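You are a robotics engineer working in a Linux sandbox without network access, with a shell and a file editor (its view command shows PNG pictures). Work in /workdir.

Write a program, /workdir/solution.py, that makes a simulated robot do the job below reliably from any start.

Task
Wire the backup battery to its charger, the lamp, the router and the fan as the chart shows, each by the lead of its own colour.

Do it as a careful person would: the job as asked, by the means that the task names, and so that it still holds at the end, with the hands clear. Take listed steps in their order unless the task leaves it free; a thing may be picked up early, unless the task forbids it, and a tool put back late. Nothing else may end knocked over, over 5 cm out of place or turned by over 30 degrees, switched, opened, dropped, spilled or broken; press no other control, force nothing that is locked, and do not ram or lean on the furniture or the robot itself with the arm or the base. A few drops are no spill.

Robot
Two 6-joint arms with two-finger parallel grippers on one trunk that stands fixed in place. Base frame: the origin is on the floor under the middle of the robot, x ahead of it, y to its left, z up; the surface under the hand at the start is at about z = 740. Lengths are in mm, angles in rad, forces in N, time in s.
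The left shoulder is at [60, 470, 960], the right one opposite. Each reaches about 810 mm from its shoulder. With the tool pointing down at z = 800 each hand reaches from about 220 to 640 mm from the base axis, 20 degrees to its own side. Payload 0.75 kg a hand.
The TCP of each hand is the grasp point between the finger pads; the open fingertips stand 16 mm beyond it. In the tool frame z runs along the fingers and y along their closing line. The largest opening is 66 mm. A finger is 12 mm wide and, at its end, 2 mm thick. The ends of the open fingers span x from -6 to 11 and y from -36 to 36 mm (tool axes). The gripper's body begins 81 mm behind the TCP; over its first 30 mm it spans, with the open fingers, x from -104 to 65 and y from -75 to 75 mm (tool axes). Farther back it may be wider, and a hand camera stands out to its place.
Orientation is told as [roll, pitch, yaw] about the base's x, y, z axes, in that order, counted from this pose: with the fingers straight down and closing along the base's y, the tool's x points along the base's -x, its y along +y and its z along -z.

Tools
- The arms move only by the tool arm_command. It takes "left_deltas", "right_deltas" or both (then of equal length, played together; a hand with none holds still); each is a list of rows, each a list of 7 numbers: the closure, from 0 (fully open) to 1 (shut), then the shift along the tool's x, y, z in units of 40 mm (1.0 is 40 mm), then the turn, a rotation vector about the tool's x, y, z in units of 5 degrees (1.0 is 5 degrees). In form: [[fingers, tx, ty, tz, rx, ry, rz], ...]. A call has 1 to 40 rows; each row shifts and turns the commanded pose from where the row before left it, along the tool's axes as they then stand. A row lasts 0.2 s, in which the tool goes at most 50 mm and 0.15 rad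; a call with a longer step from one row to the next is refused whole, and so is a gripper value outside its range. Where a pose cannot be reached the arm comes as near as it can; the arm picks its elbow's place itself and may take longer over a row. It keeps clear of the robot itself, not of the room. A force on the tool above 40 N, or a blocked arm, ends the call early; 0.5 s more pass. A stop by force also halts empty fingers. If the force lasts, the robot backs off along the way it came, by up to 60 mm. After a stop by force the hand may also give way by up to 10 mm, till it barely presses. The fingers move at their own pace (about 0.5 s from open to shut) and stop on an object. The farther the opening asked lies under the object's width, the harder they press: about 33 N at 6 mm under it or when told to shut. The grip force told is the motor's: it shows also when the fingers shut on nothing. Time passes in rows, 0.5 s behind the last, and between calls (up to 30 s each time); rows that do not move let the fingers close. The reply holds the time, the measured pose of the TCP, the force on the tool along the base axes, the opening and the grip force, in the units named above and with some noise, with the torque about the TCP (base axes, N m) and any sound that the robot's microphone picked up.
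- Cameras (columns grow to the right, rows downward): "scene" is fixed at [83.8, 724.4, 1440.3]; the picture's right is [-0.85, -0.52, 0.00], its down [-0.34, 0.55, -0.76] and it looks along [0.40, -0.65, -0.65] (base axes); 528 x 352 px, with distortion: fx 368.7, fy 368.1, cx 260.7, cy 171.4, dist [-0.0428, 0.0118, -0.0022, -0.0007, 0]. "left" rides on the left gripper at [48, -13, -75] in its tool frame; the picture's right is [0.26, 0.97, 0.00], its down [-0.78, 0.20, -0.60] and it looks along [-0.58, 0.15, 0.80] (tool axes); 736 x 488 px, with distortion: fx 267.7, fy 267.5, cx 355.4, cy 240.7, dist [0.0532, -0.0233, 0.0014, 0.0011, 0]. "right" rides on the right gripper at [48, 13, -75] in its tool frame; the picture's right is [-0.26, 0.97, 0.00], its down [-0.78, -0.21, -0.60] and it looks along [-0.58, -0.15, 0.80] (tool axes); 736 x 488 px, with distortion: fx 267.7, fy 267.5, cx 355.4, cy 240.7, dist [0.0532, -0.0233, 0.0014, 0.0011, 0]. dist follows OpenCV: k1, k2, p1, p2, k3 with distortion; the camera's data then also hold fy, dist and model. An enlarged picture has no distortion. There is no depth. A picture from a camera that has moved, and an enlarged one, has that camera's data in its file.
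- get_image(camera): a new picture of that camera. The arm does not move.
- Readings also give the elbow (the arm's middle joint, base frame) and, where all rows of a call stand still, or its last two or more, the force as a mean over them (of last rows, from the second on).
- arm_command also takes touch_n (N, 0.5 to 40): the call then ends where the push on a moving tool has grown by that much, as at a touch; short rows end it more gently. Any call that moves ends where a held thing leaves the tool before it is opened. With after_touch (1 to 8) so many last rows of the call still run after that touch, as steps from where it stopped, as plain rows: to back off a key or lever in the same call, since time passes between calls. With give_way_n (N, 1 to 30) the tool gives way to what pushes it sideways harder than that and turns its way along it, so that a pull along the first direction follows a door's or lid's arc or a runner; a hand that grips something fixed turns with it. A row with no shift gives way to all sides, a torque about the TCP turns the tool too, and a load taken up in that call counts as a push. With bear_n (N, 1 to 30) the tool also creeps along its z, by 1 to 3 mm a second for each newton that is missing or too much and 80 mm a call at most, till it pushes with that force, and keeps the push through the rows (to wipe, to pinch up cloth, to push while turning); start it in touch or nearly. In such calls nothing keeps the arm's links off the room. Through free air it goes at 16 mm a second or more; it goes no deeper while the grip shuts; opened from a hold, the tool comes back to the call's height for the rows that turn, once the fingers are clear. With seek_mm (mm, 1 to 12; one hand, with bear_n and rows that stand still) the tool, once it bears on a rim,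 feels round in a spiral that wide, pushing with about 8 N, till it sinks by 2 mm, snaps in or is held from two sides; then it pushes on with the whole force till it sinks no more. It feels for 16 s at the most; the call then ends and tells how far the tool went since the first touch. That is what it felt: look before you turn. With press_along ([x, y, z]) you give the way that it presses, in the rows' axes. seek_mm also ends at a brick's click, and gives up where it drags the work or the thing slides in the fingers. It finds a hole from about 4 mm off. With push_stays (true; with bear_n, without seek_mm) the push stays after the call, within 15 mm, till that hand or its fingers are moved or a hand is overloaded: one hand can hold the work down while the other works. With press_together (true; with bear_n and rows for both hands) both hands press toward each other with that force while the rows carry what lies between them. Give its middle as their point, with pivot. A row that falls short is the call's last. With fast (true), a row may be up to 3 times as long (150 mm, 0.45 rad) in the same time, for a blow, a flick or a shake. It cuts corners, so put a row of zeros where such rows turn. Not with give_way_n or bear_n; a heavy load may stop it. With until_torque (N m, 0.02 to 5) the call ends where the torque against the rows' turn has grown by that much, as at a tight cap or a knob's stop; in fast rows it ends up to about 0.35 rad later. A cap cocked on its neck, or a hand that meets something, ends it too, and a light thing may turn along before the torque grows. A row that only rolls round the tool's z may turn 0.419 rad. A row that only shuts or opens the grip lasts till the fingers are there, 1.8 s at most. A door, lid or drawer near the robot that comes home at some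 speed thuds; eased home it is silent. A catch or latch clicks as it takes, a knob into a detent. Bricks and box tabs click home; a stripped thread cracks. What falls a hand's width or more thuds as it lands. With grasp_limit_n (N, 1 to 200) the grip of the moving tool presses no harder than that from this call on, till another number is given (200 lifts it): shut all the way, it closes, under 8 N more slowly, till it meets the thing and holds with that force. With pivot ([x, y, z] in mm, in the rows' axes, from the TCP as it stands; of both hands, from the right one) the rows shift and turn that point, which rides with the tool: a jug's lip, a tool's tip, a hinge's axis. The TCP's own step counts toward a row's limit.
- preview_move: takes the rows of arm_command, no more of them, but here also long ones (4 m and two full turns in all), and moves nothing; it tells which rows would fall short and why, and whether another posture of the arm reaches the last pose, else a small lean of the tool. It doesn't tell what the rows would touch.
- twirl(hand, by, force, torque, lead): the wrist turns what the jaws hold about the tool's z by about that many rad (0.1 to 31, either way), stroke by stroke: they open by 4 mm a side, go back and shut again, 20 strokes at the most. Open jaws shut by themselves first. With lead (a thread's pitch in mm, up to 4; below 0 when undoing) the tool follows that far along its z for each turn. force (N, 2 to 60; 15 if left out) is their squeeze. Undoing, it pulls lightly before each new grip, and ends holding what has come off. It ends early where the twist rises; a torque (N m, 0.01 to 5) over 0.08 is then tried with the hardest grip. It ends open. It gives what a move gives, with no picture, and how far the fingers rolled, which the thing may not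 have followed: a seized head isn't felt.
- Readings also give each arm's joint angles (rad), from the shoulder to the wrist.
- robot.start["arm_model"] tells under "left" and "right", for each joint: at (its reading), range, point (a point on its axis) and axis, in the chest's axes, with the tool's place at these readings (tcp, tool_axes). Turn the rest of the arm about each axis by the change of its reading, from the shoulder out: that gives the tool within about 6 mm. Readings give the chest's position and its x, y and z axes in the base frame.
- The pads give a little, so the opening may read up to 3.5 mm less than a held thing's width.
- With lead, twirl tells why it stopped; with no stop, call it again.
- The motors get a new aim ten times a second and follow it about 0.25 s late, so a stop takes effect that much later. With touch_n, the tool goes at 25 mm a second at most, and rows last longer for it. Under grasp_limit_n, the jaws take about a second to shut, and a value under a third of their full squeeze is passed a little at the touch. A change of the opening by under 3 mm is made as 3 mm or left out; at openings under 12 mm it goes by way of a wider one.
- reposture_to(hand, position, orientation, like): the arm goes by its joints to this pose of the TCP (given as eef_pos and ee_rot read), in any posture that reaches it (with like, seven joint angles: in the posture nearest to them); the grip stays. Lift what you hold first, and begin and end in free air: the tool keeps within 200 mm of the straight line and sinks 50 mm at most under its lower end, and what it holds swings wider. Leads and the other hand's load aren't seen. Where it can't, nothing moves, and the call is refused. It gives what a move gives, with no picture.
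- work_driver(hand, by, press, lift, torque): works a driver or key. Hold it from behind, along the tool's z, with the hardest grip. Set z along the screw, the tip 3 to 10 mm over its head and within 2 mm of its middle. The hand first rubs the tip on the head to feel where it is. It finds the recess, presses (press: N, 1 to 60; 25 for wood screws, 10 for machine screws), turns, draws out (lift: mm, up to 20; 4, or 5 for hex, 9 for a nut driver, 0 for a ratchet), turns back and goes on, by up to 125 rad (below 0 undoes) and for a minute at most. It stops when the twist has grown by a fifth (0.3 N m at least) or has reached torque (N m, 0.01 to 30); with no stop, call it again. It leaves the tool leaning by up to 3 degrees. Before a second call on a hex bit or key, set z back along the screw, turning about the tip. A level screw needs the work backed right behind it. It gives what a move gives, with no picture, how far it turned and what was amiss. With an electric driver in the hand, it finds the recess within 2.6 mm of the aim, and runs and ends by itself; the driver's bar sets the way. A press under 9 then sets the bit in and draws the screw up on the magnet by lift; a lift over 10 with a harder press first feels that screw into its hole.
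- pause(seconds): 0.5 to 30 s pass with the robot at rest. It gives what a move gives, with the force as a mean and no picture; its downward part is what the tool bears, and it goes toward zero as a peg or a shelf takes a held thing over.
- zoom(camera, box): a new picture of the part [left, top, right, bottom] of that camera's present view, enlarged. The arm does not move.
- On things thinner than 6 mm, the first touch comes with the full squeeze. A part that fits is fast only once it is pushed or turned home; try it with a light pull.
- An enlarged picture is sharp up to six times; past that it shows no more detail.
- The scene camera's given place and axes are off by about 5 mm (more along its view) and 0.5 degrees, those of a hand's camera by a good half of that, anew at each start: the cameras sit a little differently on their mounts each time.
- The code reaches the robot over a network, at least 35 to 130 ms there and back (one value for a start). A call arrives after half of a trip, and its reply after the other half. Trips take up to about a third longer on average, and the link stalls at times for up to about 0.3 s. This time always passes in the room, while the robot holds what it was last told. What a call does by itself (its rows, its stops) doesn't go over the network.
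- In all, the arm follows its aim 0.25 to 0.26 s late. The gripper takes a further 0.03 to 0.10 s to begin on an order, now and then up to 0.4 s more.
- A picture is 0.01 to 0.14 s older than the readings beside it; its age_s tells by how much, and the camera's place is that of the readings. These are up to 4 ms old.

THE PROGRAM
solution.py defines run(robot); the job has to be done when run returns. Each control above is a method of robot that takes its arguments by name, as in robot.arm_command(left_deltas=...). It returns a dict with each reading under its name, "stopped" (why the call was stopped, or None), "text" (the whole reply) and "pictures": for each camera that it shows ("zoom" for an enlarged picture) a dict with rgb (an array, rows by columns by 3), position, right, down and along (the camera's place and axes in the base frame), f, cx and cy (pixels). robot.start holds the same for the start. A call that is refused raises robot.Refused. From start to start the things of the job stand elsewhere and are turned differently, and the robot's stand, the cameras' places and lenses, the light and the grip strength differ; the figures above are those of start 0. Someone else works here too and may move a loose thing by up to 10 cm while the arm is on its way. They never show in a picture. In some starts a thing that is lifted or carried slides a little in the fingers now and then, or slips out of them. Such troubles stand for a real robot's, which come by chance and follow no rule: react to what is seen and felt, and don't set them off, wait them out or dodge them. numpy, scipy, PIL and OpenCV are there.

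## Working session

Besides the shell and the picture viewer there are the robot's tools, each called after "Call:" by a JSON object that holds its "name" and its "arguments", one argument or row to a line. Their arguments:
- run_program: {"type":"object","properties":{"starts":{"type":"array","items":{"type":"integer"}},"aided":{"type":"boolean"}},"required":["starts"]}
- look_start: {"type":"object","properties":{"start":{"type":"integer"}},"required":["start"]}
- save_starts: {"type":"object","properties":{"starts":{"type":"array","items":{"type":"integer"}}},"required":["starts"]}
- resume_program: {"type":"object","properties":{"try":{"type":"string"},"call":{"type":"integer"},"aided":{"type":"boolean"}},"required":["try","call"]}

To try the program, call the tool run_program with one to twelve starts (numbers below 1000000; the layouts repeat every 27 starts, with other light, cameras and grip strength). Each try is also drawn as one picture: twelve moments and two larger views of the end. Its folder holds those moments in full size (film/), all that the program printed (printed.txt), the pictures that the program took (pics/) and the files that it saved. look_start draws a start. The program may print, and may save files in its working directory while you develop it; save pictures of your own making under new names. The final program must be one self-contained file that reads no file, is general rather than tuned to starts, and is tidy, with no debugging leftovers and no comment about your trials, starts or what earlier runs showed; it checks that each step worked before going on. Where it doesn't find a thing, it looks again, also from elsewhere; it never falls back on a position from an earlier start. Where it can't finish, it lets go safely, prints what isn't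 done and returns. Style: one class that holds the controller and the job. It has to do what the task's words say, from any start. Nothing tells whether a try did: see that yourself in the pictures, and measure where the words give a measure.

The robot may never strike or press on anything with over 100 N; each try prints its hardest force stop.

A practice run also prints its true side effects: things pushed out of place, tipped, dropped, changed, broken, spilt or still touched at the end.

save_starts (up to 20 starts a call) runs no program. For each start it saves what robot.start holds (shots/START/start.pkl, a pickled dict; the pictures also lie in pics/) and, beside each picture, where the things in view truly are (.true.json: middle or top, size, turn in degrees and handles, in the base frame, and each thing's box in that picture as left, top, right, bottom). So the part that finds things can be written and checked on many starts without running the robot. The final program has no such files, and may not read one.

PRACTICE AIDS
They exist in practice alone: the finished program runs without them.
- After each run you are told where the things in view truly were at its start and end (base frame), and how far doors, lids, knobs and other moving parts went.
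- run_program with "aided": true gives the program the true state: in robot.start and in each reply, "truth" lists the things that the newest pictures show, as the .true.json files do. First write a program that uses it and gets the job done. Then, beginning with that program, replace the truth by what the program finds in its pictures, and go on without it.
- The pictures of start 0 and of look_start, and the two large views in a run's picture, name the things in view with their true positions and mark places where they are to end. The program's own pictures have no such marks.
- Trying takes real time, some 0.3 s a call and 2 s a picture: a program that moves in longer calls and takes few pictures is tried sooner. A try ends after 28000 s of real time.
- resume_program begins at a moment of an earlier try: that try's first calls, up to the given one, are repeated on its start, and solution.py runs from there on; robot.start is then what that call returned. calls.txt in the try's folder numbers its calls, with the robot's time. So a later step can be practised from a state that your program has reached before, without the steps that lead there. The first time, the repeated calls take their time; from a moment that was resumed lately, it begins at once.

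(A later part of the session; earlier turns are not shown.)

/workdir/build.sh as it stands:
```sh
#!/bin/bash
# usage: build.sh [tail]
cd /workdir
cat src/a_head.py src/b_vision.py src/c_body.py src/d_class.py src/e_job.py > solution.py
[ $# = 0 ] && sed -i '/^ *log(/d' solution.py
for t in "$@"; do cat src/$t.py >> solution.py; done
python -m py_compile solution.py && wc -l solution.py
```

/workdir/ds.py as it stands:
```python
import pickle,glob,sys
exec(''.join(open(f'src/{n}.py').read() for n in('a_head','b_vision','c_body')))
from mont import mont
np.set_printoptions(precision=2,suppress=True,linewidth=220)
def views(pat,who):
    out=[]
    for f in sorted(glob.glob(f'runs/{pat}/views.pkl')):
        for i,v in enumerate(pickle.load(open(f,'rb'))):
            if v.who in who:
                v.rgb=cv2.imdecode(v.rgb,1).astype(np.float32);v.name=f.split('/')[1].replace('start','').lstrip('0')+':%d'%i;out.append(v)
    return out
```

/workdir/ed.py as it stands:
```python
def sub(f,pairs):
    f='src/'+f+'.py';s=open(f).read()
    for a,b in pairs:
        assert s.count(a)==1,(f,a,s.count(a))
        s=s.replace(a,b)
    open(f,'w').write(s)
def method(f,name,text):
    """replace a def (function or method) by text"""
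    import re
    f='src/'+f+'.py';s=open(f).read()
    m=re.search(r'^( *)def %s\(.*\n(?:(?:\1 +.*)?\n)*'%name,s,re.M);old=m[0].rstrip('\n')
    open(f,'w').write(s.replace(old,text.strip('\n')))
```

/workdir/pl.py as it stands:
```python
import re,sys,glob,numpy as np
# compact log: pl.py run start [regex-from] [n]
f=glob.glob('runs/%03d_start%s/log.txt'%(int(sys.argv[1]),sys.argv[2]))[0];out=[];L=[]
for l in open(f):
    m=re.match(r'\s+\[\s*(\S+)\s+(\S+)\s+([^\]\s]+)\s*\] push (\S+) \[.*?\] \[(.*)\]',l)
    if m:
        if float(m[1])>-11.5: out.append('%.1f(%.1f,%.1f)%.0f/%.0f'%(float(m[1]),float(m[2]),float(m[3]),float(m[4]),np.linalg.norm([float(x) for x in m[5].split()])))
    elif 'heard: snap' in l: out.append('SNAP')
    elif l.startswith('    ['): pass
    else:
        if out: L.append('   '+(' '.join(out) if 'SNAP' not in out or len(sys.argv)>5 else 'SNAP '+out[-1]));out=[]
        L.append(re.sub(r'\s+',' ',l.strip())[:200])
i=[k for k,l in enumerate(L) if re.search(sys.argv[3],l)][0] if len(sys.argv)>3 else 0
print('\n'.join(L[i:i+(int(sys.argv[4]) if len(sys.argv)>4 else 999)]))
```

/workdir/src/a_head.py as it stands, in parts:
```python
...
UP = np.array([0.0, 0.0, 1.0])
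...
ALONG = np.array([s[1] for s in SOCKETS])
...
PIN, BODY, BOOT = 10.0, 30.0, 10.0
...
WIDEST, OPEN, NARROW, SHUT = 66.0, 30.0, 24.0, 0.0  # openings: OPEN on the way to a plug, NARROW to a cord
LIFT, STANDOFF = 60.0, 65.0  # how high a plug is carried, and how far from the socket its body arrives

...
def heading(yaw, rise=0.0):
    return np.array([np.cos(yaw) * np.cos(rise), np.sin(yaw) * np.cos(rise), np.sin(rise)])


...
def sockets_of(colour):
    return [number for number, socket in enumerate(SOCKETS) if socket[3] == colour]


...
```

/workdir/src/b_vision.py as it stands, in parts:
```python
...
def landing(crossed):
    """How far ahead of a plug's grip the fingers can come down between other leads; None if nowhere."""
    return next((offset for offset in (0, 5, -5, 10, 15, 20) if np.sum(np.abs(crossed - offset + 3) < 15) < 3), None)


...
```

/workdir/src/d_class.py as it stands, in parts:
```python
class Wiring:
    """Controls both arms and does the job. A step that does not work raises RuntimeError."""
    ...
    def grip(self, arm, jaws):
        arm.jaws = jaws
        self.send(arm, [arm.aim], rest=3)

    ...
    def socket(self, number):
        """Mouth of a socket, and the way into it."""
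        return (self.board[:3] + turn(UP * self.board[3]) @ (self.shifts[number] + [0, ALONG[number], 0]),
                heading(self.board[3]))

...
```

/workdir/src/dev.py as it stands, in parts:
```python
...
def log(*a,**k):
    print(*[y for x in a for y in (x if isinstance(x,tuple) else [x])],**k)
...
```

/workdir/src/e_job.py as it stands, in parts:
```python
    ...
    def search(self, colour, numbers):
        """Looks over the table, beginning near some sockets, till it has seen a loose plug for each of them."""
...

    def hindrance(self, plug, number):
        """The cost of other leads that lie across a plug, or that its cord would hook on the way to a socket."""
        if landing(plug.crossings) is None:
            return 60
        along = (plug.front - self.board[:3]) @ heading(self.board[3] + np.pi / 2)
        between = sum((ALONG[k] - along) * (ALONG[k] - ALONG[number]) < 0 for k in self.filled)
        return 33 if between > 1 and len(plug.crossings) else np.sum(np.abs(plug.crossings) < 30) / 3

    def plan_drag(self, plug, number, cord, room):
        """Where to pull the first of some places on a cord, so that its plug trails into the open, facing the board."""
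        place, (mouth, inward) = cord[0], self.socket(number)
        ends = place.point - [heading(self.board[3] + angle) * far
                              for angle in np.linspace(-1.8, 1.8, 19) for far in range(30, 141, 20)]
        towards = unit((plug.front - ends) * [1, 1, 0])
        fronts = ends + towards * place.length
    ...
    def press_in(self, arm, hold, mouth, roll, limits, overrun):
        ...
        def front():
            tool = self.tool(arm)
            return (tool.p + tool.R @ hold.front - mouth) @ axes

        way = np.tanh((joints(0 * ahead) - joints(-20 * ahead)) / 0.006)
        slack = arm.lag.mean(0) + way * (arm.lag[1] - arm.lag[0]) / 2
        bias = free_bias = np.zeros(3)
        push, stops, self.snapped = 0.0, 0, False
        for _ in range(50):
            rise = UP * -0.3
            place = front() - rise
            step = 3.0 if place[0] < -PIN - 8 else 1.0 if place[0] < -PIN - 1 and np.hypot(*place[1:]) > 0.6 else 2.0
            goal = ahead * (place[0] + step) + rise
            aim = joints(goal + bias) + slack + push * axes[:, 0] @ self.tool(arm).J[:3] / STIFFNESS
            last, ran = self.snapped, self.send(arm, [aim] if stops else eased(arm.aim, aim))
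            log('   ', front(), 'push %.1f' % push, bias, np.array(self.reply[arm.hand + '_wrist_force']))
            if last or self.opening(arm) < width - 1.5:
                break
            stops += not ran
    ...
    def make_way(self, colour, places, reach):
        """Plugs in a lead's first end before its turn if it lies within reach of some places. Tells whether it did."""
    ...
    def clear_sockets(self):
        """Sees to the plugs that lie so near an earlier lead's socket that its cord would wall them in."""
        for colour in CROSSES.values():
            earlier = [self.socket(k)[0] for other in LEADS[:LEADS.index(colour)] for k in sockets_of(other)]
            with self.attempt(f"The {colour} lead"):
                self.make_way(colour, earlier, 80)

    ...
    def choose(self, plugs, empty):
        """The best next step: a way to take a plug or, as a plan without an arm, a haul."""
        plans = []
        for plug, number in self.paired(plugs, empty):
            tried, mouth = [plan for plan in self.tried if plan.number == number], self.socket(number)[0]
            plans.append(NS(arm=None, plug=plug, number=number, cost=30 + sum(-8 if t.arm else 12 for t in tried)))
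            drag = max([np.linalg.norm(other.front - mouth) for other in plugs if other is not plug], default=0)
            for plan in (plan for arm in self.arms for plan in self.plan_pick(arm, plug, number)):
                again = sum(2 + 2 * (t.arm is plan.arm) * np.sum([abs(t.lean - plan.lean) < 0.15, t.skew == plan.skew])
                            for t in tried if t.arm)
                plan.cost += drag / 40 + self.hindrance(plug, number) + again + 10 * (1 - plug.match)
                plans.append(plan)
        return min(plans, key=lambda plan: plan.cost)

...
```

```bash
cd /workdir && for f in runs/02[45678]*/log.txt runs/03*/log.txt; do grep -A3 -E '^cross \[.*\] (-?5|-10|-15|-20) ' $f | tr -s ' ' | tr '\n' ' ' | sed 's/cross/\n/g' | grep . | sed "s|^|${f:6:11}|; s/skew.*change//; s/\[ 1\..*\] \(0\.[0-9]*\) /\1 /" | cut -c1-150; echo; done | grep .
```

```text
26_start26/ [-37. 3.] -20 [ 2.4 -0.17 1.81]  [-6.37 1.65 -2.35] 0.89 entry 1.0 0.2 [ 0.97 0.71 1.46 -0.7 0.62 1.58] 
26_start27/ [ 5. 33.] 5 [ 0.72 -1.15 -0.2 ]  [-1.22 0.02 1.21] 0.95 entry 1.1 -0.3 [ 0.95 0.77 1.36 -0.64 0.54 1.54] 
26_start49/ [-8. 2.] -20 [0.16 0.19 0.19]  [-3.47 -0.85 0.27] 0.7 entry 0.4 -0.1 [ 0.93 0.64 1.58 -0.72 0.64 1.53] 
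27_start28/ [-6. 1.] -20 [0.07 1.57 1.87]  [-1.2 -0.67 -1.3 ] 0.81 entry 0.2 0.1 [ 0.86 0.6 1.65 2.46 -0.5 -1.84] 
27_start32/ [-96. 0.] -20 0.89 entry 1.0 0.3 [ 0.97 0.76 1.38 -0.66 0.55 1.58] 
27_start37/ [-10. 2.] -20 [ 3.64 -1.48 -0.12]  [-2.81 2.37 0.67] 0.88 entry 0.5 0.1 [ 0.98 0.69 1.47 2.49 -0.73 -1.61] 
27_start39/ [-27. -13.] -5 [ 0.33 1.01 -2.42]  [-1.06 -1.29 1.44] 0.78 entry 0.5 -0.2 [ 1.03 0.72 1.42 -0.69 0.68 1.64] 
27_start45/ [-14. 1.] -20 [ 4.94 -2.28 1.29]  [-6.4 -1.26 -2.38] 0.89 The blue lead: another lead is caught in the fingers. -- 
27_start45/ [-14. 3.] -20 [6.49 0.23 1.67]  [-8.07 -1.15 -3.98] 0.88 entry inf -0.8 [ 1.02 1.38 0.23 -0.73 1.96 0.78] 
28_start53/ [-41. 0.] -15 [1.17 0.63 2.11]  [-1.16 0.23 -1.06] 0.96 entry 0.5 0.2 [ 0.98 0.71 1.45 -0.69 0.63 1.59] 
30_start45/ [-15. 1.] -20 [ 6.45 -4.7 -0.24]  [-5.39 -0.1 -0.93] 0.88 entry 1.6 0.1 [ 0.94 0.67 1.5 -0.67 0.68 1.48] 
30_start67/ [-52. -2.] -15 [ 0.54 -0.36 0.81]  [-17.89 -1.26 -0.22] 0.93 entry inf -0.8 [ 0.73 0.64 1.81 2.85 0.22 -1.77] -- 
30_start67/ [-74. 33.] 5 0.82 entry 0.4 -0.2 [ 0.96 0.69 1.56 -1.03 0.62 1.93] 
31_start27/ [-33. -7.] -10 [-1.27 -0.05 -0.99]  [-0.39 -0.33 1.62] 0.9 entry 0.3 -0.1 [ 0.91 0.6 1.71 2.14 -0.56 -1.38] -- 
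31_start27/ [ 6. 33.] 5 [-0.84 -0.96 -0.32]  [ 0.83 -0.33 1.56] 0.96 entry 1.0 -0.3 [ 0.96 0.77 1.36 -0.64 0.54 1.54] 
31_start32/ [-96. 0.] -20 0.87 entry 1.0 0.3 [ 0.97 0.75 1.38 -0.65 0.54 1.57] 
31_start35/ [-31. -4.] -15 0.91 entry 0.3 -0.1 [ 0.91 0.62 1.66 2.18 -0.63 -1.35] 
31_start45/ [-15. 1.] -20 [ 5.75 -2.41 0.64]  [-5.71 -0.18 -2.16] 0.88 The blue lead: another lead is caught in the fingers. 
31_start67/ [-46. -11.] -5 [-0.32 -1.13 -0.38]  [-0.57 -1.04 1.81] 0.89 entry 0.4 -0.2 [ 0.92 0.69 1.53 -0.8 0.59 1.69] 
```

```bash
cd /workdir && python - <<'E'
from ed import *
sub('e_job',[('''            rise = UP * -0.3
''','''            # The plug sags, so it is aimed a little high till its pin is in the hole.
            rise = UP * np.interp(front()[0], (2 - PIN, 3.5 - PIN), (0.45, -0.1))
'''),('self.make_way(colour, earlier, 80)','self.make_way(colour, earlier, 83)')])
E
./build.sh dev
```

```text
1465 solution.py
```

Call:
{"name": "run_program", "arguments": {
  "starts": [55,56,57,58,60,63,64,66,70,71,73,68]
}}

```text
start 55: the program ran to its end; ended at 672 s after 430 calls; force stops 1, the hardest at 40 N; side effects: none; picture: runs/032_start55/film.png
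truly, at the start (base frame, mm): red lead middle [286.0, 64.0, 743.0]; red plug middle [359.0, 244.0, 747.0], turned -75.0 degrees; red plug middle [436.0, -57.0, 746.0], turned -76.0 degrees; yellow lead middle [323.0, 195.0, 743.0]; yellow plug middle [356.0, 316.0, 746.0], turned -65.0 degrees; yellow plug middle [438.0, 145.0, 746.0], turned -64.0 degrees; white lead middle [345.0, -222.0, 743.0]; white plug middle [387.0, -342.0, 746.0], turned -111.0 degrees; white plug middle [456.0, -165.0, 746.0], turned -112.0 degrees; blue lead middle [330.0, -284.0, 742.0]; blue plug middle [468.0, -422.0, 746.0], turned -82.0 degrees; blue plug middle [425.0, -115.0, 746.0], turned -82.0 degrees
truly, at the end (base frame, mm): red lead middle [372.0, 183.0, 754.0]; red plug middle [475.0, 334.0, 782.0], turned -84.0 degrees; red plug middle [507.0, 63.0, 782.0], turned -83.0 degrees; yellow lead middle [421.0, 94.0, 767.0]; yellow plug middle [491.0, 195.0, 782.0], turned -84.0 degrees; yellow plug middle [513.0, 12.0, 782.0], turned -83.0 degrees; white lead middle [448.0, -141.0, 769.0]; white plug middle [541.0, -224.0, 782.0], turned -84.0 degrees; white plug middle [519.0, -40.0, 782.0], turned -83.0 degrees; blue lead middle [420.0, -238.0, 754.0]; blue plug middle [557.0, -362.0, 782.0], turned -83.0 degrees; blue plug middle [525.0, -91.0, 782.0], turned -83.0 degrees
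   >> t=150 stopped in row 3 (right hand): the force on the tool passe
All four leads are plugged in.

start 56: the program ran to its end; ended at 647 s after 419 calls; force stops 0; side effects: none; picture: runs/032_start56/film.png
truly, at the start (base frame, mm): red lead middle [316.0, 231.0, 743.0]; red plug middle [412.0, 395.0, 746.0], turned -81.0 degrees; red plug middle [449.0, 89.0, 746.0], turned -84.0 degrees; yellow lead middle [312.0, 239.0, 744.0]; yellow plug middle [420.0, 317.0, 746.0], turned -98.0 degrees; yellow plug middle [367.0, 132.0, 747.0], turned -100.0 degrees; white lead middle [352.0, -244.0, 743.0]; white plug middle [458.0, -311.0, 746.0], turned -74.0 degrees; white plug middle [404.0, -129.0, 746.0], turned -74.0 degrees; blue lead middle [311.0, -204.0, 742.0]; blue plug middle [378.0, -385.0, 746.0], turned -107.0 degrees; blue plug middle [466.0, -88.0, 746.0], turned -107.0 degrees
truly, at the end (base frame, mm): red lead middle [405.0, 218.0, 756.0]; red plug middle [527.0, 354.0, 782.0], turned -92.0 degrees; red plug middle [517.0, 82.0, 782.0], turned -92.0 degrees; yellow lead middle [437.0, 125.0, 767.0]; yellow plug middle [522.0, 214.0, 782.0], turned -92.0 degrees; yellow plug middle [516.0, 30.0, 782.0], turned -92.0 degrees; white lead middle [428.0, -111.0, 769.0]; white plug middle [507.0, -207.0, 782.0], turned -92.0 degrees; white plug middle [514.0, -22.0, 782.0], turned -91.0 degrees; blue lead middle [386.0, -207.0, 756.0]; blue plug middle [503.0, -345.0, 782.0], turned -92.0 degrees; blue plug middle [511.0, -74.0, 782.0], turned -91.0 degrees
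All four leads are plugged in.

start 57: the program ran to its end; ended at 781 s after 487 calls; force stops 0; side effects: none; picture: runs/032_start57/film.png
truly, at the start (base frame, mm): red lead middle [306.0, 176.0, 743.0]; red plug middle [415.0, 347.0, 746.0], turned -84.0 degrees; red plug middle [448.0, 39.0, 746.0], turned -84.0 degrees; yellow lead middle [261.0, 145.0, 743.0]; yellow plug middle [366.0, 216.0, 746.0], turned -105.0 degrees; yellow plug middle [316.0, 32.0, 746.0], turned -105.0 degrees; white lead middle [273.0, -83.0, 744.0]; white plug middle [306.0, -203.0, 746.0], turned -114.0 degrees; white plug middle [391.0, -31.0, 746.0], turned -113.0 degrees; blue lead middle [250.0, -234.0, 742.0]; blue plug middle [379.0, -393.0, 746.0], turned -96.0 degrees; blue plug middle [362.0, -86.0, 746.0], turned -87.0 degrees
truly, at the end (base frame, mm): red lead middle [404.0, 206.0, 758.0]; red plug middle [517.0, 324.0, 782.0], turned -97.0 degrees; red plug middle [488.0, 53.0, 782.0], turned -96.0 degrees; yellow lead middle [412.0, 106.0, 765.0]; yellow plug middle [503.0, 185.0, 782.0], turned -97.0 degrees; yellow plug middle [483.0, 2.0, 782.0], turned -96.0 degrees; white lead middle [386.0, -134.0, 765.0]; white plug middle [457.0, -235.0, 781.0], turned -96.0 degrees; white plug middle [477.0, -50.0, 782.0], turned -96.0 degrees; blue lead middle [336.0, -227.0, 755.0]; blue plug middle [442.0, -372.0, 782.0], turned -96.0 degrees; blue plug middle [472.0, -101.0, 782.0], turned -96.0 degrees
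All four leads are plugged in.

start 58: the program ran to its end; ended at 638 s after 417 calls; force stops 0; side effects: none; picture: runs/032_start58/film.png
truly, at the start (base frame, mm): red lead middle [269.0, 160.0, 742.0]; red plug middle [296.0, 351.0, 746.0], turned -61.0 degrees; red plug middle [445.0, 79.0, 746.0], turned -61.0 degrees; yellow lead middle [347.0, 229.0, 743.0]; yellow plug middle [413.0, 336.0, 746.0], turned -80.0 degrees; yellow plug middle [445.0, 149.0, 746.0], turned -80.0 degrees; white lead middle [302.0, -200.0, 745.0]; white plug middle [375.0, -297.0, 747.0], turned -91.0 degrees; white plug middle [394.0, -115.0, 746.0], turned -96.0 degrees; blue lead middle [320.0, -170.0, 742.0]; blue plug middle [472.0, -288.0, 746.0], turned -74.0 degrees; blue plug middle [389.0, 10.0, 746.0], turned -72.0 degrees
truly, at the end (base frame, mm): red lead middle [390.0, 209.0, 754.0]; red plug middle [502.0, 354.0, 782.0], turned -87.0 degrees; red plug middle [514.0, 82.0, 782.0], turned -87.0 degrees; yellow lead middle [431.0, 119.0, 767.0]; yellow plug middle [508.0, 214.0, 782.0], turned -87.0 degrees; yellow plug middle [517.0, 30.0, 781.0], turned -88.0 degrees; white lead middle [442.0, -118.0, 765.0]; white plug middle [528.0, -208.0, 782.0], turned -87.0 degrees; white plug middle [519.0, -22.0, 782.0], turned -87.0 degrees; blue lead middle [406.0, -210.0, 755.0]; blue plug middle [534.0, -346.0, 782.0], turned -87.0 degrees; blue plug middle [521.0, -74.0, 782.0], turned -87.0 degrees
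All four leads are plugged in.

start 60: the program ran to its end; ended at 679 s after 430 calls; force stops 0; side effects: none; picture: runs/032_start60/film.png
truly, at the start (base frame, mm): red lead middle [326.0, 338.0, 743.0]; red plug middle [423.0, 503.0, 746.0], turned -83.0 degrees; red plug middle [456.0, 195.0, 746.0], turned -84.0 degrees; yellow lead middle [290.0, 302.0, 743.0]; yellow plug middle [393.0, 376.0, 746.0], turned -100.0 degrees; yellow plug middle [351.0, 197.0, 747.0], turned -99.0 degrees; white lead middle [366.0, 4.0, 743.0]; white plug middle [445.0, -94.0, 746.0], turned -92.0 degrees; white plug middle [452.0, 96.0, 746.0], turned -92.0 degrees; blue lead middle [332.0, -193.0, 743.0]; blue plug middle [478.0, -320.0, 746.0], turned -78.0 degrees; blue plug middle [412.0, -17.0, 747.0], turned -78.0 degrees
truly, at the end (base frame, mm): red lead middle [358.0, 302.0, 755.0]; red plug middle [461.0, 454.0, 782.0], turned -84.0 degrees; red plug middle [489.0, 183.0, 782.0], turned -84.0 degrees; yellow lead middle [404.0, 214.0, 766.0]; yellow plug middle [476.0, 315.0, 782.0], turned -84.0 degrees; yellow plug middle [495.0, 132.0, 782.0], turned -84.0 degrees; white lead middle [429.0, -21.0, 766.0]; white plug middle [519.0, -105.0, 782.0], turned -84.0 degrees; white plug middle [500.0, 80.0, 782.0], turned -85.0 degrees; blue lead middle [400.0, -121.0, 756.0]; blue plug middle [534.0, -242.0, 782.0], turned -84.0 degrees; blue plug middle [505.0, 28.0, 781.0], turned -84.0 degrees
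All four leads are plugged in.

start 63: the program ran to its end; ended at 712 s after 459 calls; force stops 0; side effects: none; picture: runs/032_start63/film.png
truly, at the start (base frame, mm): red lead middle [351.0, -1.0, 742.0]; red plug middle [457.0, 162.0, 746.0], turned -80.0 degrees; red plug middle [481.0, -144.0, 746.0], turned -91.0 degrees; yellow lead middle [358.0, 49.0, 743.0]; yellow plug middle [451.0, 126.0, 746.0], turned -102.0 degrees; yellow plug middle [429.0, -57.0, 746.0], turned -100.0 degrees; white lead middle [387.0, -294.0, 743.0]; white plug middle [445.0, -406.0, 746.0], turned -104.0 degrees; white plug middle [490.0, -221.0, 746.0], turned -104.0 degrees; blue lead middle [330.0, -359.0, 742.0]; blue plug middle [473.0, -490.0, 746.0], turned -79.0 degrees; blue plug middle [415.0, -185.0, 746.0], turned -79.0 degrees
truly, at the end (base frame, mm): red lead middle [427.0, 103.0, 755.0]; red plug middle [553.0, 235.0, 781.0], turned -94.0 degrees; red plug middle [538.0, -37.0, 782.0], turned -93.0 degrees; yellow lead middle [457.0, 7.0, 767.0]; yellow plug middle [545.0, 95.0, 782.0], turned -94.0 degrees; yellow plug middle [535.0, -89.0, 782.0], turned -93.0 degrees; white lead middle [445.0, -229.0, 766.0]; white plug middle [521.0, -327.0, 781.0], turned -93.0 degrees; white plug middle [532.0, -141.0, 782.0], turned -93.0 degrees; blue lead middle [399.0, -326.0, 756.0]; blue plug middle [513.0, -464.0, 781.0], turned -93.0 degrees; blue plug middle [528.0, -193.0, 782.0], turned -93.0 degrees
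>> refused [-0.17  0.25  2.33 -1.26 -0.21  1.04] [ 0.13  0.24  2.38 -1
All four leads are plugged in.

start 64: the program ran to its end; ended at 799 s after 464 calls; force stops 0; side effects: none; picture: runs/032_start64/film.png
truly, at the start (base frame, mm): red lead middle [342.0, 249.0, 742.0]; red plug middle [450.0, 410.0, 746.0], turned -87.0 degrees; red plug middle [465.0, 100.0, 746.0], turned -86.0 degrees; yellow lead middle [297.0, 167.0, 744.0]; yellow plug middle [414.0, 200.0, 746.0], turned -127.0 degrees; yellow plug middle [314.0, 38.0, 746.0], turned -126.0 degrees; white lead middle [282.0, -187.0, 743.0]; white plug middle [353.0, -291.0, 746.0], turned -97.0 degrees; white plug middle [375.0, -102.0, 746.0], turned -97.0 degrees; blue lead middle [263.0, -181.0, 742.0]; blue plug middle [355.0, -351.0, 746.0], turned -98.0 degrees; blue plug middle [400.0, -44.0, 746.0], turned -98.0 degrees
truly, at the end (base frame, mm): red lead middle [404.0, 232.0, 755.0]; red plug middle [537.0, 358.0, 782.0], turned -96.0 degrees; red plug middle [510.0, 87.0, 782.0], turned -96.0 degrees; yellow lead middle [433.0, 136.0, 768.0]; yellow plug middle [523.0, 219.0, 782.0], turned -96.0 degrees; yellow plug middle [505.0, 36.0, 782.0], turned -96.0 degrees; white lead middle [411.0, -98.0, 765.0]; white plug middle [481.0, -201.0, 782.0], turned -96.0 degrees; white plug middle [499.0, -17.0, 782.0], turned -93.0 degrees; blue lead middle [360.0, -196.0, 755.0]; blue plug middle [467.0, -339.0, 782.0], turned -95.0 degrees; blue plug middle [495.0, -68.0, 782.0], turned -95.0 degrees
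The blue lead: another lead is caught in the fingers.
All four leads are plugged in.

start 66: the program ran to its end; ended at 765 s after 491 calls; force stops 0; side effects: none; picture: runs/032_start66/film.png
truly, at the start (base frame, mm): red lead middle [280.0, 226.0, 743.0]; red plug middle [366.0, 374.0, 746.0], turned -82.0 degrees; red plug middle [411.0, 67.0, 746.0], turned -82.0 degrees; yellow lead middle [240.0, 265.0, 743.0]; yellow plug middle [359.0, 303.0, 746.0], turned -121.0 degrees; yellow plug middle [261.0, 141.0, 747.0], turned -121.0 degrees; white lead middle [345.0, -87.0, 743.0]; white plug middle [390.0, -205.0, 746.0], turned -110.0 degrees; white plug middle [455.0, -26.0, 746.0], turned -110.0 degrees; blue lead middle [318.0, -137.0, 742.0]; blue plug middle [445.0, -282.0, 746.0], turned -85.0 degrees; blue plug middle [421.0, 26.0, 746.0], turned -85.0 degrees
truly, at the end (base frame, mm): red lead middle [364.0, 329.0, 757.0]; red plug middle [464.0, 453.0, 782.0], turned -85.0 degrees; red plug middle [488.0, 182.0, 782.0], turned -85.0 degrees; yellow lead middle [402.0, 214.0, 768.0]; yellow plug middle [476.0, 314.0, 782.0], turned -85.0 degrees; yellow plug middle [492.0, 130.0, 782.0], turned -85.0 degrees; white lead middle [423.0, -22.0, 768.0]; white plug middle [513.0, -107.0, 782.0], turned -85.0 degrees; white plug middle [497.0, 78.0, 782.0], turned -85.0 degrees; blue lead middle [393.0, -122.0, 755.0]; blue plug middle [525.0, -244.0, 782.0], turned -85.0 degrees; blue plug middle [501.0, 27.0, 782.0], turned -85.0 degrees
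>> miss 6 namespace(home=False, inside=np.True_, firm=np.False_)
>> pushed 6 namespace(home=True, inside=np.True_, firm=np.False_)
All four leads are plugged in.

start 70: the program ran to its end; ended at 814 s after 494 calls; force stops 1, the hardest at 40 N; side effects: none; picture: runs/032_start70/film.png
truly, at the start (base frame, mm): red lead middle [252.0, 213.0, 742.0]; red plug middle [359.0, 376.0, 746.0], turned -85.0 degrees; red plug middle [378.0, 66.0, 746.0], turned -83.0 degrees; yellow lead middle [234.0, 149.0, 744.0]; yellow plug middle [354.0, 188.0, 746.0], turned -121.0 degrees; yellow plug middle [256.0, 25.0, 746.0], turned -121.0 degrees; white lead middle [319.0, -85.0, 743.0]; white plug middle [361.0, -204.0, 746.0], turned -112.0 degrees; white plug middle [431.0, -27.0, 746.0], turned -112.0 degrees; blue lead middle [283.0, -267.0, 743.0]; blue plug middle [406.0, -416.0, 746.0], turned -87.0 degrees; blue plug middle [390.0, -107.0, 746.0], turned -87.0 degrees
truly, at the end (base frame, mm): red lead middle [389.0, 192.0, 755.0]; red plug middle [489.0, 353.0, 782.0], turned -90.0 degrees; red plug middle [486.0, 81.0, 782.0], turned -90.0 degrees; yellow lead middle [405.0, 127.0, 762.0]; yellow plug middle [487.0, 214.0, 782.0], turned -91.0 degrees; yellow plug middle [485.0, 29.0, 782.0], turned -90.0 degrees; white lead middle [402.0, -114.0, 764.0]; white plug middle [483.0, -208.0, 781.0], turned -91.0 degrees; white plug middle [485.0, -22.0, 781.0], turned -91.0 degrees; blue lead middle [362.0, -213.0, 755.0]; blue plug middle [481.0, -347.0, 781.0], turned -90.0 degrees; blue plug middle [484.0, -75.0, 782.0], turned -90.0 degrees
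   >> t=774 stopped in row 3 (right hand): the force on the tool passe
All four leads are plugged in.

start 71: the program ran to its end; ended at 713 s after 430 calls; force stops 0; side effects: none; picture: runs/032_start71/film.png
truly, at the start (base frame, mm): red lead middle [349.0, 321.0, 742.0]; red plug middle [479.0, 464.0, 746.0], turned -96.0 degrees; red plug middle [447.0, 155.0, 746.0], turned -96.0 degrees; yellow lead middle [364.0, 324.0, 743.0]; yellow plug middle [456.0, 410.0, 746.0], turned -96.0 degrees; yellow plug middle [435.0, 221.0, 746.0], turned -96.0 degrees; white lead middle [380.0, -144.0, 743.0]; white plug middle [486.0, -212.0, 746.0], turned -74.0 degrees; white plug middle [433.0, -30.0, 746.0], turned -74.0 degrees; blue lead middle [299.0, -79.0, 742.0]; blue plug middle [387.0, -251.0, 746.0], turned -100.0 degrees; blue plug middle [439.0, 54.0, 746.0], turned -100.0 degrees
truly, at the end (base frame, mm): red lead middle [428.0, 291.0, 754.0]; red plug middle [543.0, 435.0, 781.0], turned -89.0 degrees; red plug middle [549.0, 163.0, 782.0], turned -88.0 degrees; yellow lead middle [467.0, 203.0, 766.0]; yellow plug middle [546.0, 295.0, 781.0], turned -89.0 degrees; yellow plug middle [550.0, 111.0, 782.0], turned -89.0 degrees; white lead middle [471.0, -36.0, 764.0]; white plug middle [555.0, -127.0, 781.0], turned -89.0 degrees; white plug middle [551.0, 59.0, 782.0], turned -89.0 degrees; blue lead middle [434.0, -136.0, 756.0]; blue plug middle [559.0, -265.0, 782.0], turned -89.0 degrees; blue plug middle [553.0, 7.0, 782.0], turned -88.0 degrees
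All four leads are plugged in.

start 73: the program ran to its end; ended at 658 s after 421 calls; force stops 0; side effects: none; picture: runs/032_start73/film.png
truly, at the start (base frame, mm): red lead middle [304.0, 164.0, 742.0]; red plug middle [447.0, 292.0, 746.0], turned -103.0 degrees; red plug middle [391.0, -12.0, 746.0], turned -105.0 degrees; yellow lead middle [322.0, 170.0, 744.0]; yellow plug middle [351.0, 293.0, 747.0], turned -61.0 degrees; yellow plug middle [439.0, 128.0, 746.0], turned -61.0 degrees; white lead middle [360.0, -190.0, 745.0]; white plug middle [411.0, -301.0, 747.0], turned -107.0 degrees; white plug middle [469.0, -136.0, 746.0], turned -112.0 degrees; blue lead middle [368.0, -240.0, 742.0]; blue plug middle [494.0, -388.0, 746.0], turned -86.0 degrees; blue plug middle [473.0, -79.0, 746.0], turned -85.0 degrees
truly, at the end (base frame, mm): red lead middle [395.0, 213.0, 754.0]; red plug middle [504.0, 362.0, 782.0], turned -86.0 degrees; red plug middle [522.0, 90.0, 782.0], turned -86.0 degrees; yellow lead middle [438.0, 127.0, 767.0]; yellow plug middle [513.0, 222.0, 782.0], turned -86.0 degrees; yellow plug middle [525.0, 39.0, 782.0], turned -87.0 degrees; white lead middle [453.0, -111.0, 768.0]; white plug middle [541.0, -199.0, 782.0], turned -86.0 degrees; white plug middle [529.0, -13.0, 782.0], turned -86.0 degrees; blue lead middle [419.0, -206.0, 754.0]; blue plug middle [549.0, -336.0, 782.0], turned -85.0 degrees; blue plug middle [532.0, -65.0, 782.0], turned -86.0 degrees
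All four leads are plugged in.

start 68: the program ran to its end; ended at 702 s after 456 calls; force stops 0; side effects: none; picture: runs/032_start68/film.png
truly, at the start (base frame, mm): red lead middle [347.0, 218.0, 743.0]; red plug middle [451.0, 58.0, 746.0], turned -94.0 degrees; yellow lead middle [348.0, 224.0, 744.0]; yellow plug middle [451.0, 289.0, 746.0], turned -108.0 degrees; yellow plug middle [405.0, 106.0, 746.0], turned -112.0 degrees; white lead middle [306.0, -191.0, 743.0]; white plug middle [360.0, -304.0, 746.0], turned -106.0 degrees; white plug middle [411.0, -121.0, 746.0], turned -106.0 degrees; blue lead middle [287.0, -152.0, 743.0]; blue plug middle [452.0, -275.0, 746.0], turned -75.0 degrees; blue plug middle [372.0, 24.0, 746.0], turned -75.0 degrees
truly, at the end (base frame, mm): red lead middle [405.0, 201.0, 756.0]; red plug middle [501.0, 352.0, 782.0], turned -90.0 degrees; red plug middle [502.0, 80.0, 782.0], turned -89.0 degrees; yellow lead middle [422.0, 124.0, 763.0]; yellow plug middle [502.0, 212.0, 782.0], turned -90.0 degrees; yellow plug middle [503.0, 29.0, 782.0], turned -90.0 degrees; white lead middle [422.0, -117.0, 766.0]; white plug middle [504.0, -210.0, 781.0], turned -89.0 degrees; white plug middle [503.0, -24.0, 782.0], turned -90.0 degrees; blue lead middle [373.0, -209.0, 757.0]; blue plug middle [505.0, -348.0, 782.0], turned -90.0 degrees; blue plug middle [503.0, -76.0, 782.0], turned -90.0 degrees
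All four leads are plugged in.
```

```bash
cd /workdir && cp -r src bak/src_032; python lay.py | grep -o '^..\| 32:.*' | tr '\n' ' '; echo; python pl.py 32 64 '== 4' 50 | cut -c1-150;  python pl.py 32 66 '== 6' 22 1| cut -c1-600; ls runs/032_start64/ov | tail -32 | tr '\n' ' '
```

```text
 0  1  32:20316457  2  32:02136475  3  32:0231647H5  4  32:02134657  5  6  32:02136475  7  8  9  32:2013647H5 10  32:20316475cH5 11 12  32:2013L36475 13 14  32:720314H65 15 16  32:2013LH36475 17  32:20316475 18 19  32:20136457 20 21 22 23 24 25 26 
== 4 white right t 444.0 [405.01 -82.33 746.81] [ 0.93 -0.36 -0.01] 0.55 0.9 [ 1.09 0.69 1.45 2.49 -1.04 -1.33]
hover [402.96 -81.6 746.98] moved [-2.01 0.83 0.36] 0.96
down [ 0.38 -0.79]
cross 0 [ 0.07 0.18 -0.79] skew 0.0
grip 11.3 25.1
held [-12.63 0.98 21.37] change [-0.07 0.98 1.34] [ 1. -0.01 -0.01] 0.95
entry 0.7 0.3 [ 1.01 0.74 1.42 2.42 -0.58 -1.43]
held [-12.58 0.98 21.26] change [-0.11 0. 0.06] [ 1. -0. -0.] 0.93
ring [-0.47 -0.43 -0.74] 1.0 0.75
   SNAP -1.6(0.9,0.6)12/23
== 7 blue right t 514.7 [ 379.99 -350.09 745.47] [ 0.99 -0.14 0. ] 0.65 8.8 [ 0.67 0.13 2.57 1.47 -0.45 -0.77]
hover [ 377.49 -349.16 746.24] moved [-2.5 0.98 1.04] 0.92
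down [ 1.67 0.06 -1.73]
cross 0 [-0.45 0.35 -1.73] skew 0.0
grip 11.3 25.0
held [-11.93 0.97 22.66] change [-0.51 0.97 2.15] [ 1. -0.01 -0.01] 0.9
entry 0.1 -0.1 [ 0.65 0.26 2.38 1.63 -0.48 -1.07]
held [-12.04 0.54 22.54] change [ 0.01 -0.43 0.16] [ 1. -0.02 0.02] 0.91
ring [-0.8 0.45 -1.19] 0.72 0.67
   SNAP -1.3(-0.2,-0.3)16/27
== 5 blue right t 589.6 [421.48 -42.02 746.27] [ 0.99 -0.13 -0.01] 0.55 4.8 [ 1.08 0.74 1.37 2.49 -0.94 -1.56]
hover [419.77 -42.04 746.4 ] moved [-1.7 0.01 0.18] 0.99
down [ 2.12 -0.49 -0.56 -1.37]
cross [-10. 1.] -20 [ 6.43 -3.59 0.61] skew 0.0
grip 11.5 24.0
held [-0.68 1.04 16.61] change [-12.75 1.04 -0.85] [ 1. -0. -0.02] 0.96
The blue lead: another lead is caught in the fingers.
haul right t 656.3 [412.72 -40.36 746.59] [ 1. -0.09 -0.01] [354.57 -33.95 758.57] [304.77 -29.44 766.57] 24.0 4.4
down [ 2.44 0.63 -1.16]
grip 2.7 24.9
== 5 blue left t 689.7 [363.49 -32.58 745.65] [ 1. -0.04 -0.01] 0.55 5.1 [ 1.23 0.82 1.21 -0.62 0.99 1.51]
hover [362.24 -32.42 746.09] moved [-1.25 0.12 0.52] 0.96
down [ 0.64 -0.05 -0.07 -0.3 ]
cross 0 [ 0.16 -0.66 -0.3 ] skew -0.0
grip 11.5 24.9
held [-11.35 -0.39 22.93] change [-0.35 -0.39 -0.66] [ 1. -0. -0.02] 0.96
entry 1.9 -0.4 [ 1.03 0.82 1.26 -0.56 0.47 1.48]
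held [-11.13 -0.41 22.7 ] change [-0.31 -0.02 0.07] [ 1. 0. -0.] 0.96
ring [ 0.84 0.53 -0.09] 1.0 0.71
   SNAP -1.9(-0.2,0.4)12/37
seen 7 1.0 0.4
seen 6 1.0 0.3
seen 5 1.0 0.3
seen 4 0.99 0.8
seen 3 1.0 0.3
seen 2 0.99 0.5
seen 1 1.0 0.5
seen 0 0.99 0.4
All four leads are plugged in.
== 6 white right t 388.9 [ 398.26 -212.37 746.59] [ 0.94 -0.35 -0. ] 0.55 2.9 [ 0.94 0.4 2.01 2.32 -0.76 -1.22]
hover [ 396.2 -211.72 747.86] moved [-2.07 0.64 1.53] 0.99
down [ 2.04 0.62 -0.84]
cross 0 [ 0.15 0.38 -0.84] skew 0.0
grip 11.4 33.1
held [-11.84 0.57 22.02] change [-0.41 0.57 0.37] [ 1. -0.01 -0.02] 0.95
entry 0.1 0.0 [ 0.91 0.56 1.73 2.37 -0.59 -1.73]
held [-11.8 0.62 21.97] change [-0.06 0.05 0.02] [ 1. 0. -0.] 0.84
ring [-0.31 0.4 -0.77] 1.0 0.58
   -11.1(0.2,0.4)0/13 -10.3(0.5,0.1)1/15 -9.6(0.4,0.1)3/10 -9.5(0.4,0.1)4/15 -7.8(-0.0,0.3)6/18 -7.3(0.1,0.2)7/23 -7.2(0.0,0.3)9/22 -6.3(-0.1,0.2)11/23 -6.1(-0.1,-0.4)12/27 -5.8(-0.2,-0.7)14/24 -4.9(-0.1,-0.8)16/33 -4.7(-0.2,-0.7)18/27 -3.2(-0.3,0.4)20/32 -0.5(-0.3,2.2)21/31 2.0(-0.1,3.0)20/34 4.8(-0.0,4.0)19/35
>> miss 6 namespace(home=False, inside=np.True_, firm=np.False_)
seen 6 0.99 4.2
seen 6 1.0 5.3
seen 6 1.0 5.0
boot right 0.0 [-0.03 0.14 30.8 ] gap 5.1 [-5.01 -0.65 -2.83] 0.94
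boot right 0.0 [ 0.61 -0.34 13.53] gap 5.7 [-5.6 -0.58 -2.56] 0.94
boot right 0.0 [0.25 0.61 0.39] gap 5.9 [-5.8 -0.57 -2.68] 0.9
boot right 0.0 [ 0.82 -0.21 0.68] gap 6.0 [-5.83 -0.61 -2.83] 0.84
grip 5.4 33.1
   -6.0(-1.3,-3.1)0/13 -5.8(-1.1,-3.0)2/17 -5.9(-1.3,-3.0)5/17 -5.7(-1.1,-2.8)7/12 -5.6(-1.1,-3.0)9/14 -5.7(-1.1,-2.9)12/20 -5.5(-1.5,-2.4)14/23 -5.5(-1.6,-2.6)16/24 -5.2(-1.7,-2.3)19/26 SNAP -1.7(-1.7,0.3)21/27 -1.6(-1.6,0.4)19/33
>> pushed 6 namespace(home=True, inside=np.True_, firm=np.False_)
== 4 white left t 522.7 [461.43 -31.17 747.27] [ 0.76 -0.65 -0.01] 0.55 0.8 [ 0.94 0.78 1.28 -0.23 0.56 0.4 ]
044_sight_socket_r_409.jpg 045_search_r_444.jpg 046_hover_r_456.jpg 047_measure_r_469.jpg 048_measure_r_472.jpg 049_sight_socket_r_475.jpg 050_search_r_514.jpg 051_hover_r_527.jpg 052_measure_r_543.jpg 053_measure_r_546.jpg 054_sight_socket_r_549.jpg 055_search_r_589.jpg 056_hover_r_602.jpg 057_measure_r_624.jpg 058_search_r_648.jpg 059_haul_r_648.jpg 060_haul_r_654.jpg 061_haul_r_656.jpg 062_search_r_687.jpg 063_search_r_689.jpg 064_hover_l_703.jpg 065_measure_l_721.jpg 066_measure_l_724.jpg 067_sight_socket_l_727.jpg 068_plug_at_r_768.jpg 069_plug_at_r_771.jpg 070_plug_at_r_774.jpg 071_plug_at_r_777.jpg 072_plug_at_l_785.jpg 073_plug_at_l_788.jpg 074_plug_at_l_790.jpg 075_plug_at_l_793.jpg 
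```

```bash
cd /workdir && python - <<'E'
import glob,re,numpy as np,collections
C=collections.Counter()
for f in sorted(glob.glob('runs/02[0-9]_*/log.txt')+glob.glob('runs/03*/log.txt')):
    prev=''
    for l in open(f):
        if l.startswith('The'): C[l.split(': ',1)[-1].strip()[:60]]+=1
        if 'not where' in l or 'slipped' in l: print(f[5:-8],prev.strip()[:100],l.strip())
        m=re.search(r'moved \[(.*?)\]',l)
        if m and np.linalg.norm(np.array(m[1].split(),float)[:2])>6: print(f[5:-8],l.strip())
        m=re.search(r'change \[(.*?)\]',l)
        if m and prev.startswith('entry') and np.linalg.norm(np.array(m[1].split(),float))>2: print(f[5:-8],l.strip())
        prev=l
print(C)
E
```

```text
020_start10 held [-8.28  0.89 22.76] change [-1.2  -0.1  -4.27] [ 0.98 -0.01 -0.19] 0.91
020_start10 grip 12.1 32.8 -1.5 [1.73 0.25 1.48] The blue lead: the plug slipped out of the fingers.
022_start13 hover [473.5  107.1  747.18] moved [-16.58  -2.94   1.08] 0.62
022_start13 hover [473.5  107.1  747.18] moved [-16.58  -2.94   1.08] 0.62 The red lead: the plug is not where it was seen.
023_start14 hover [ 417.03 -230.95  746.61] moved [-4.73 -0.85 -0.08] 0.44 The blue lead: the plug is not where it was seen.
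023_start14 hover [ 428.2  -230.19  745.56] moved [ 5.39  0.98 -1.1 ] 0.57 The blue lead: the plug is not where it was seen.
Counter({'the fingers missed their grip.': 55, 'its cord lies where no hand can take it.': 40, 'its plug lies where no hand can take it.': 39, 'something lies under the fingers.': 14, 'another lead is caught in the fingers.': 13, 'the plug does not go home.': 5, 'the socket cannot be made out.': 4, 'stopped in row 4 (right hand): the force on the tool passed ': 4, 'the socket cannot be reached with this grip.': 3, 'the plug is not where it was seen.': 3, 'no loose plug is to be seen.': 3, 'the fingers did not close on the plug alone.': 2, 'stopped in row 12 (right hand): the force on the tool passed': 2, 'stopped in row 7 (right hand): the force on the tool passed ': 2, 'stopped in row 11 (right hand): the force on the tool passed': 2, 'the plug cannot be made out in the fingers.': 2, 'the plug slipped out of the fingers.': 1, 'stopped in row 15 (left hand): the held thing left the tool;': 1, 'stopped in row 14 (left hand): the held thing left the tool;': 1, 'stopped in row 32 (right hand): the force on the tool passed': 1, 'stopped in row 3 (right hand): the force on the tool passed ': 1, 'stopped in row 14 (right hand): the force on the tool passed': 1, 'stopped in row 9 (right hand): the force on the tool passed ': 1, 'the arm did not follow.': 1, 'stopped in row 24 (right hand): the force on the tool passed': 1, 'stopped in row 8 (right hand): the force on the tool passed ': 1, 'stopped in row 13 (right hand): the force on the tool passed': 1, 'stopped in row 5 (left hand): the force on the tool passed i': 1})
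```

```bash
cd /workdir && python - <<'E'
from ed import *
method('e_job','hindrance','''
    def hindrance(self, plug, number):
        """The cost of other leads that lie across a plug, or that its cord would hook on the way to a socket."""
        offset = landing(plug.crossings)
        if offset is None:
            return 2 * HAUL_COST
        # The short white lead cannot be pushed aside once both its ends are in.
        pinned = offset > 10 and self.filled.issuperset(sockets_of("white"))
        along = (plug.front - self.board[:3]) @ heading(self.board[3] + np.pi / 2)
        between = sum((ALONG[k] - along) * (ALONG[k] - ALONG[number]) < 0 for k in self.filled)
        if pinned or between > 1 and len(plug.crossings):
            return HAUL_COST + 3
        return np.sum(np.abs(plug.crossings) < 30) / 3
''')
sub('e_job',[('''            plans.append(NS(arm=None, plug=plug, number=number, cost=30 + sum(-8 if t.arm else 12 for t in tried)))
''','''            cost = HAUL_COST + sum(-8 if plan.arm else 12 for plan in tried)
            plans.append(NS(arm=None, plug=plug, number=number, cost=cost))
''')])
sub('a_head',[('''LIFT, STANDOFF =''','''HAUL_COST = 30.0  # a plug that costs more than this to take is first drawn into the open
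LIFT, STANDOFF =''')])
E
cat > src/t7.py <<'E'


# ---- experiment: drop some plugs on the way, stop other presses early
_pi=Wiring.press_in
def press_in(self,arm,hold,mouth,roll,limits,overrun):
    return _pi(self,arm,hold,mouth,roll,limits,overrun if overrun>3 or self.tried[-1].number not in (0,3,4,7) else -7.3)
Wiring.press_in=press_in
_me=Wiring.measure;DROPPED=set()
def measure(self,arm,hold):
    k=self.tried[-1].number
    if sys._getframe(1).f_code.co_name=='seat' and k in (1,2,5,6) and k not in DROPPED:
        DROPPED.add(k);self.grip(arm,OPEN);self.grip(arm,SHUT)
    return _me(self,arm,hold)
Wiring.measure=measure
E
./build.sh dev t7
```

```text
1486 solution.py
```

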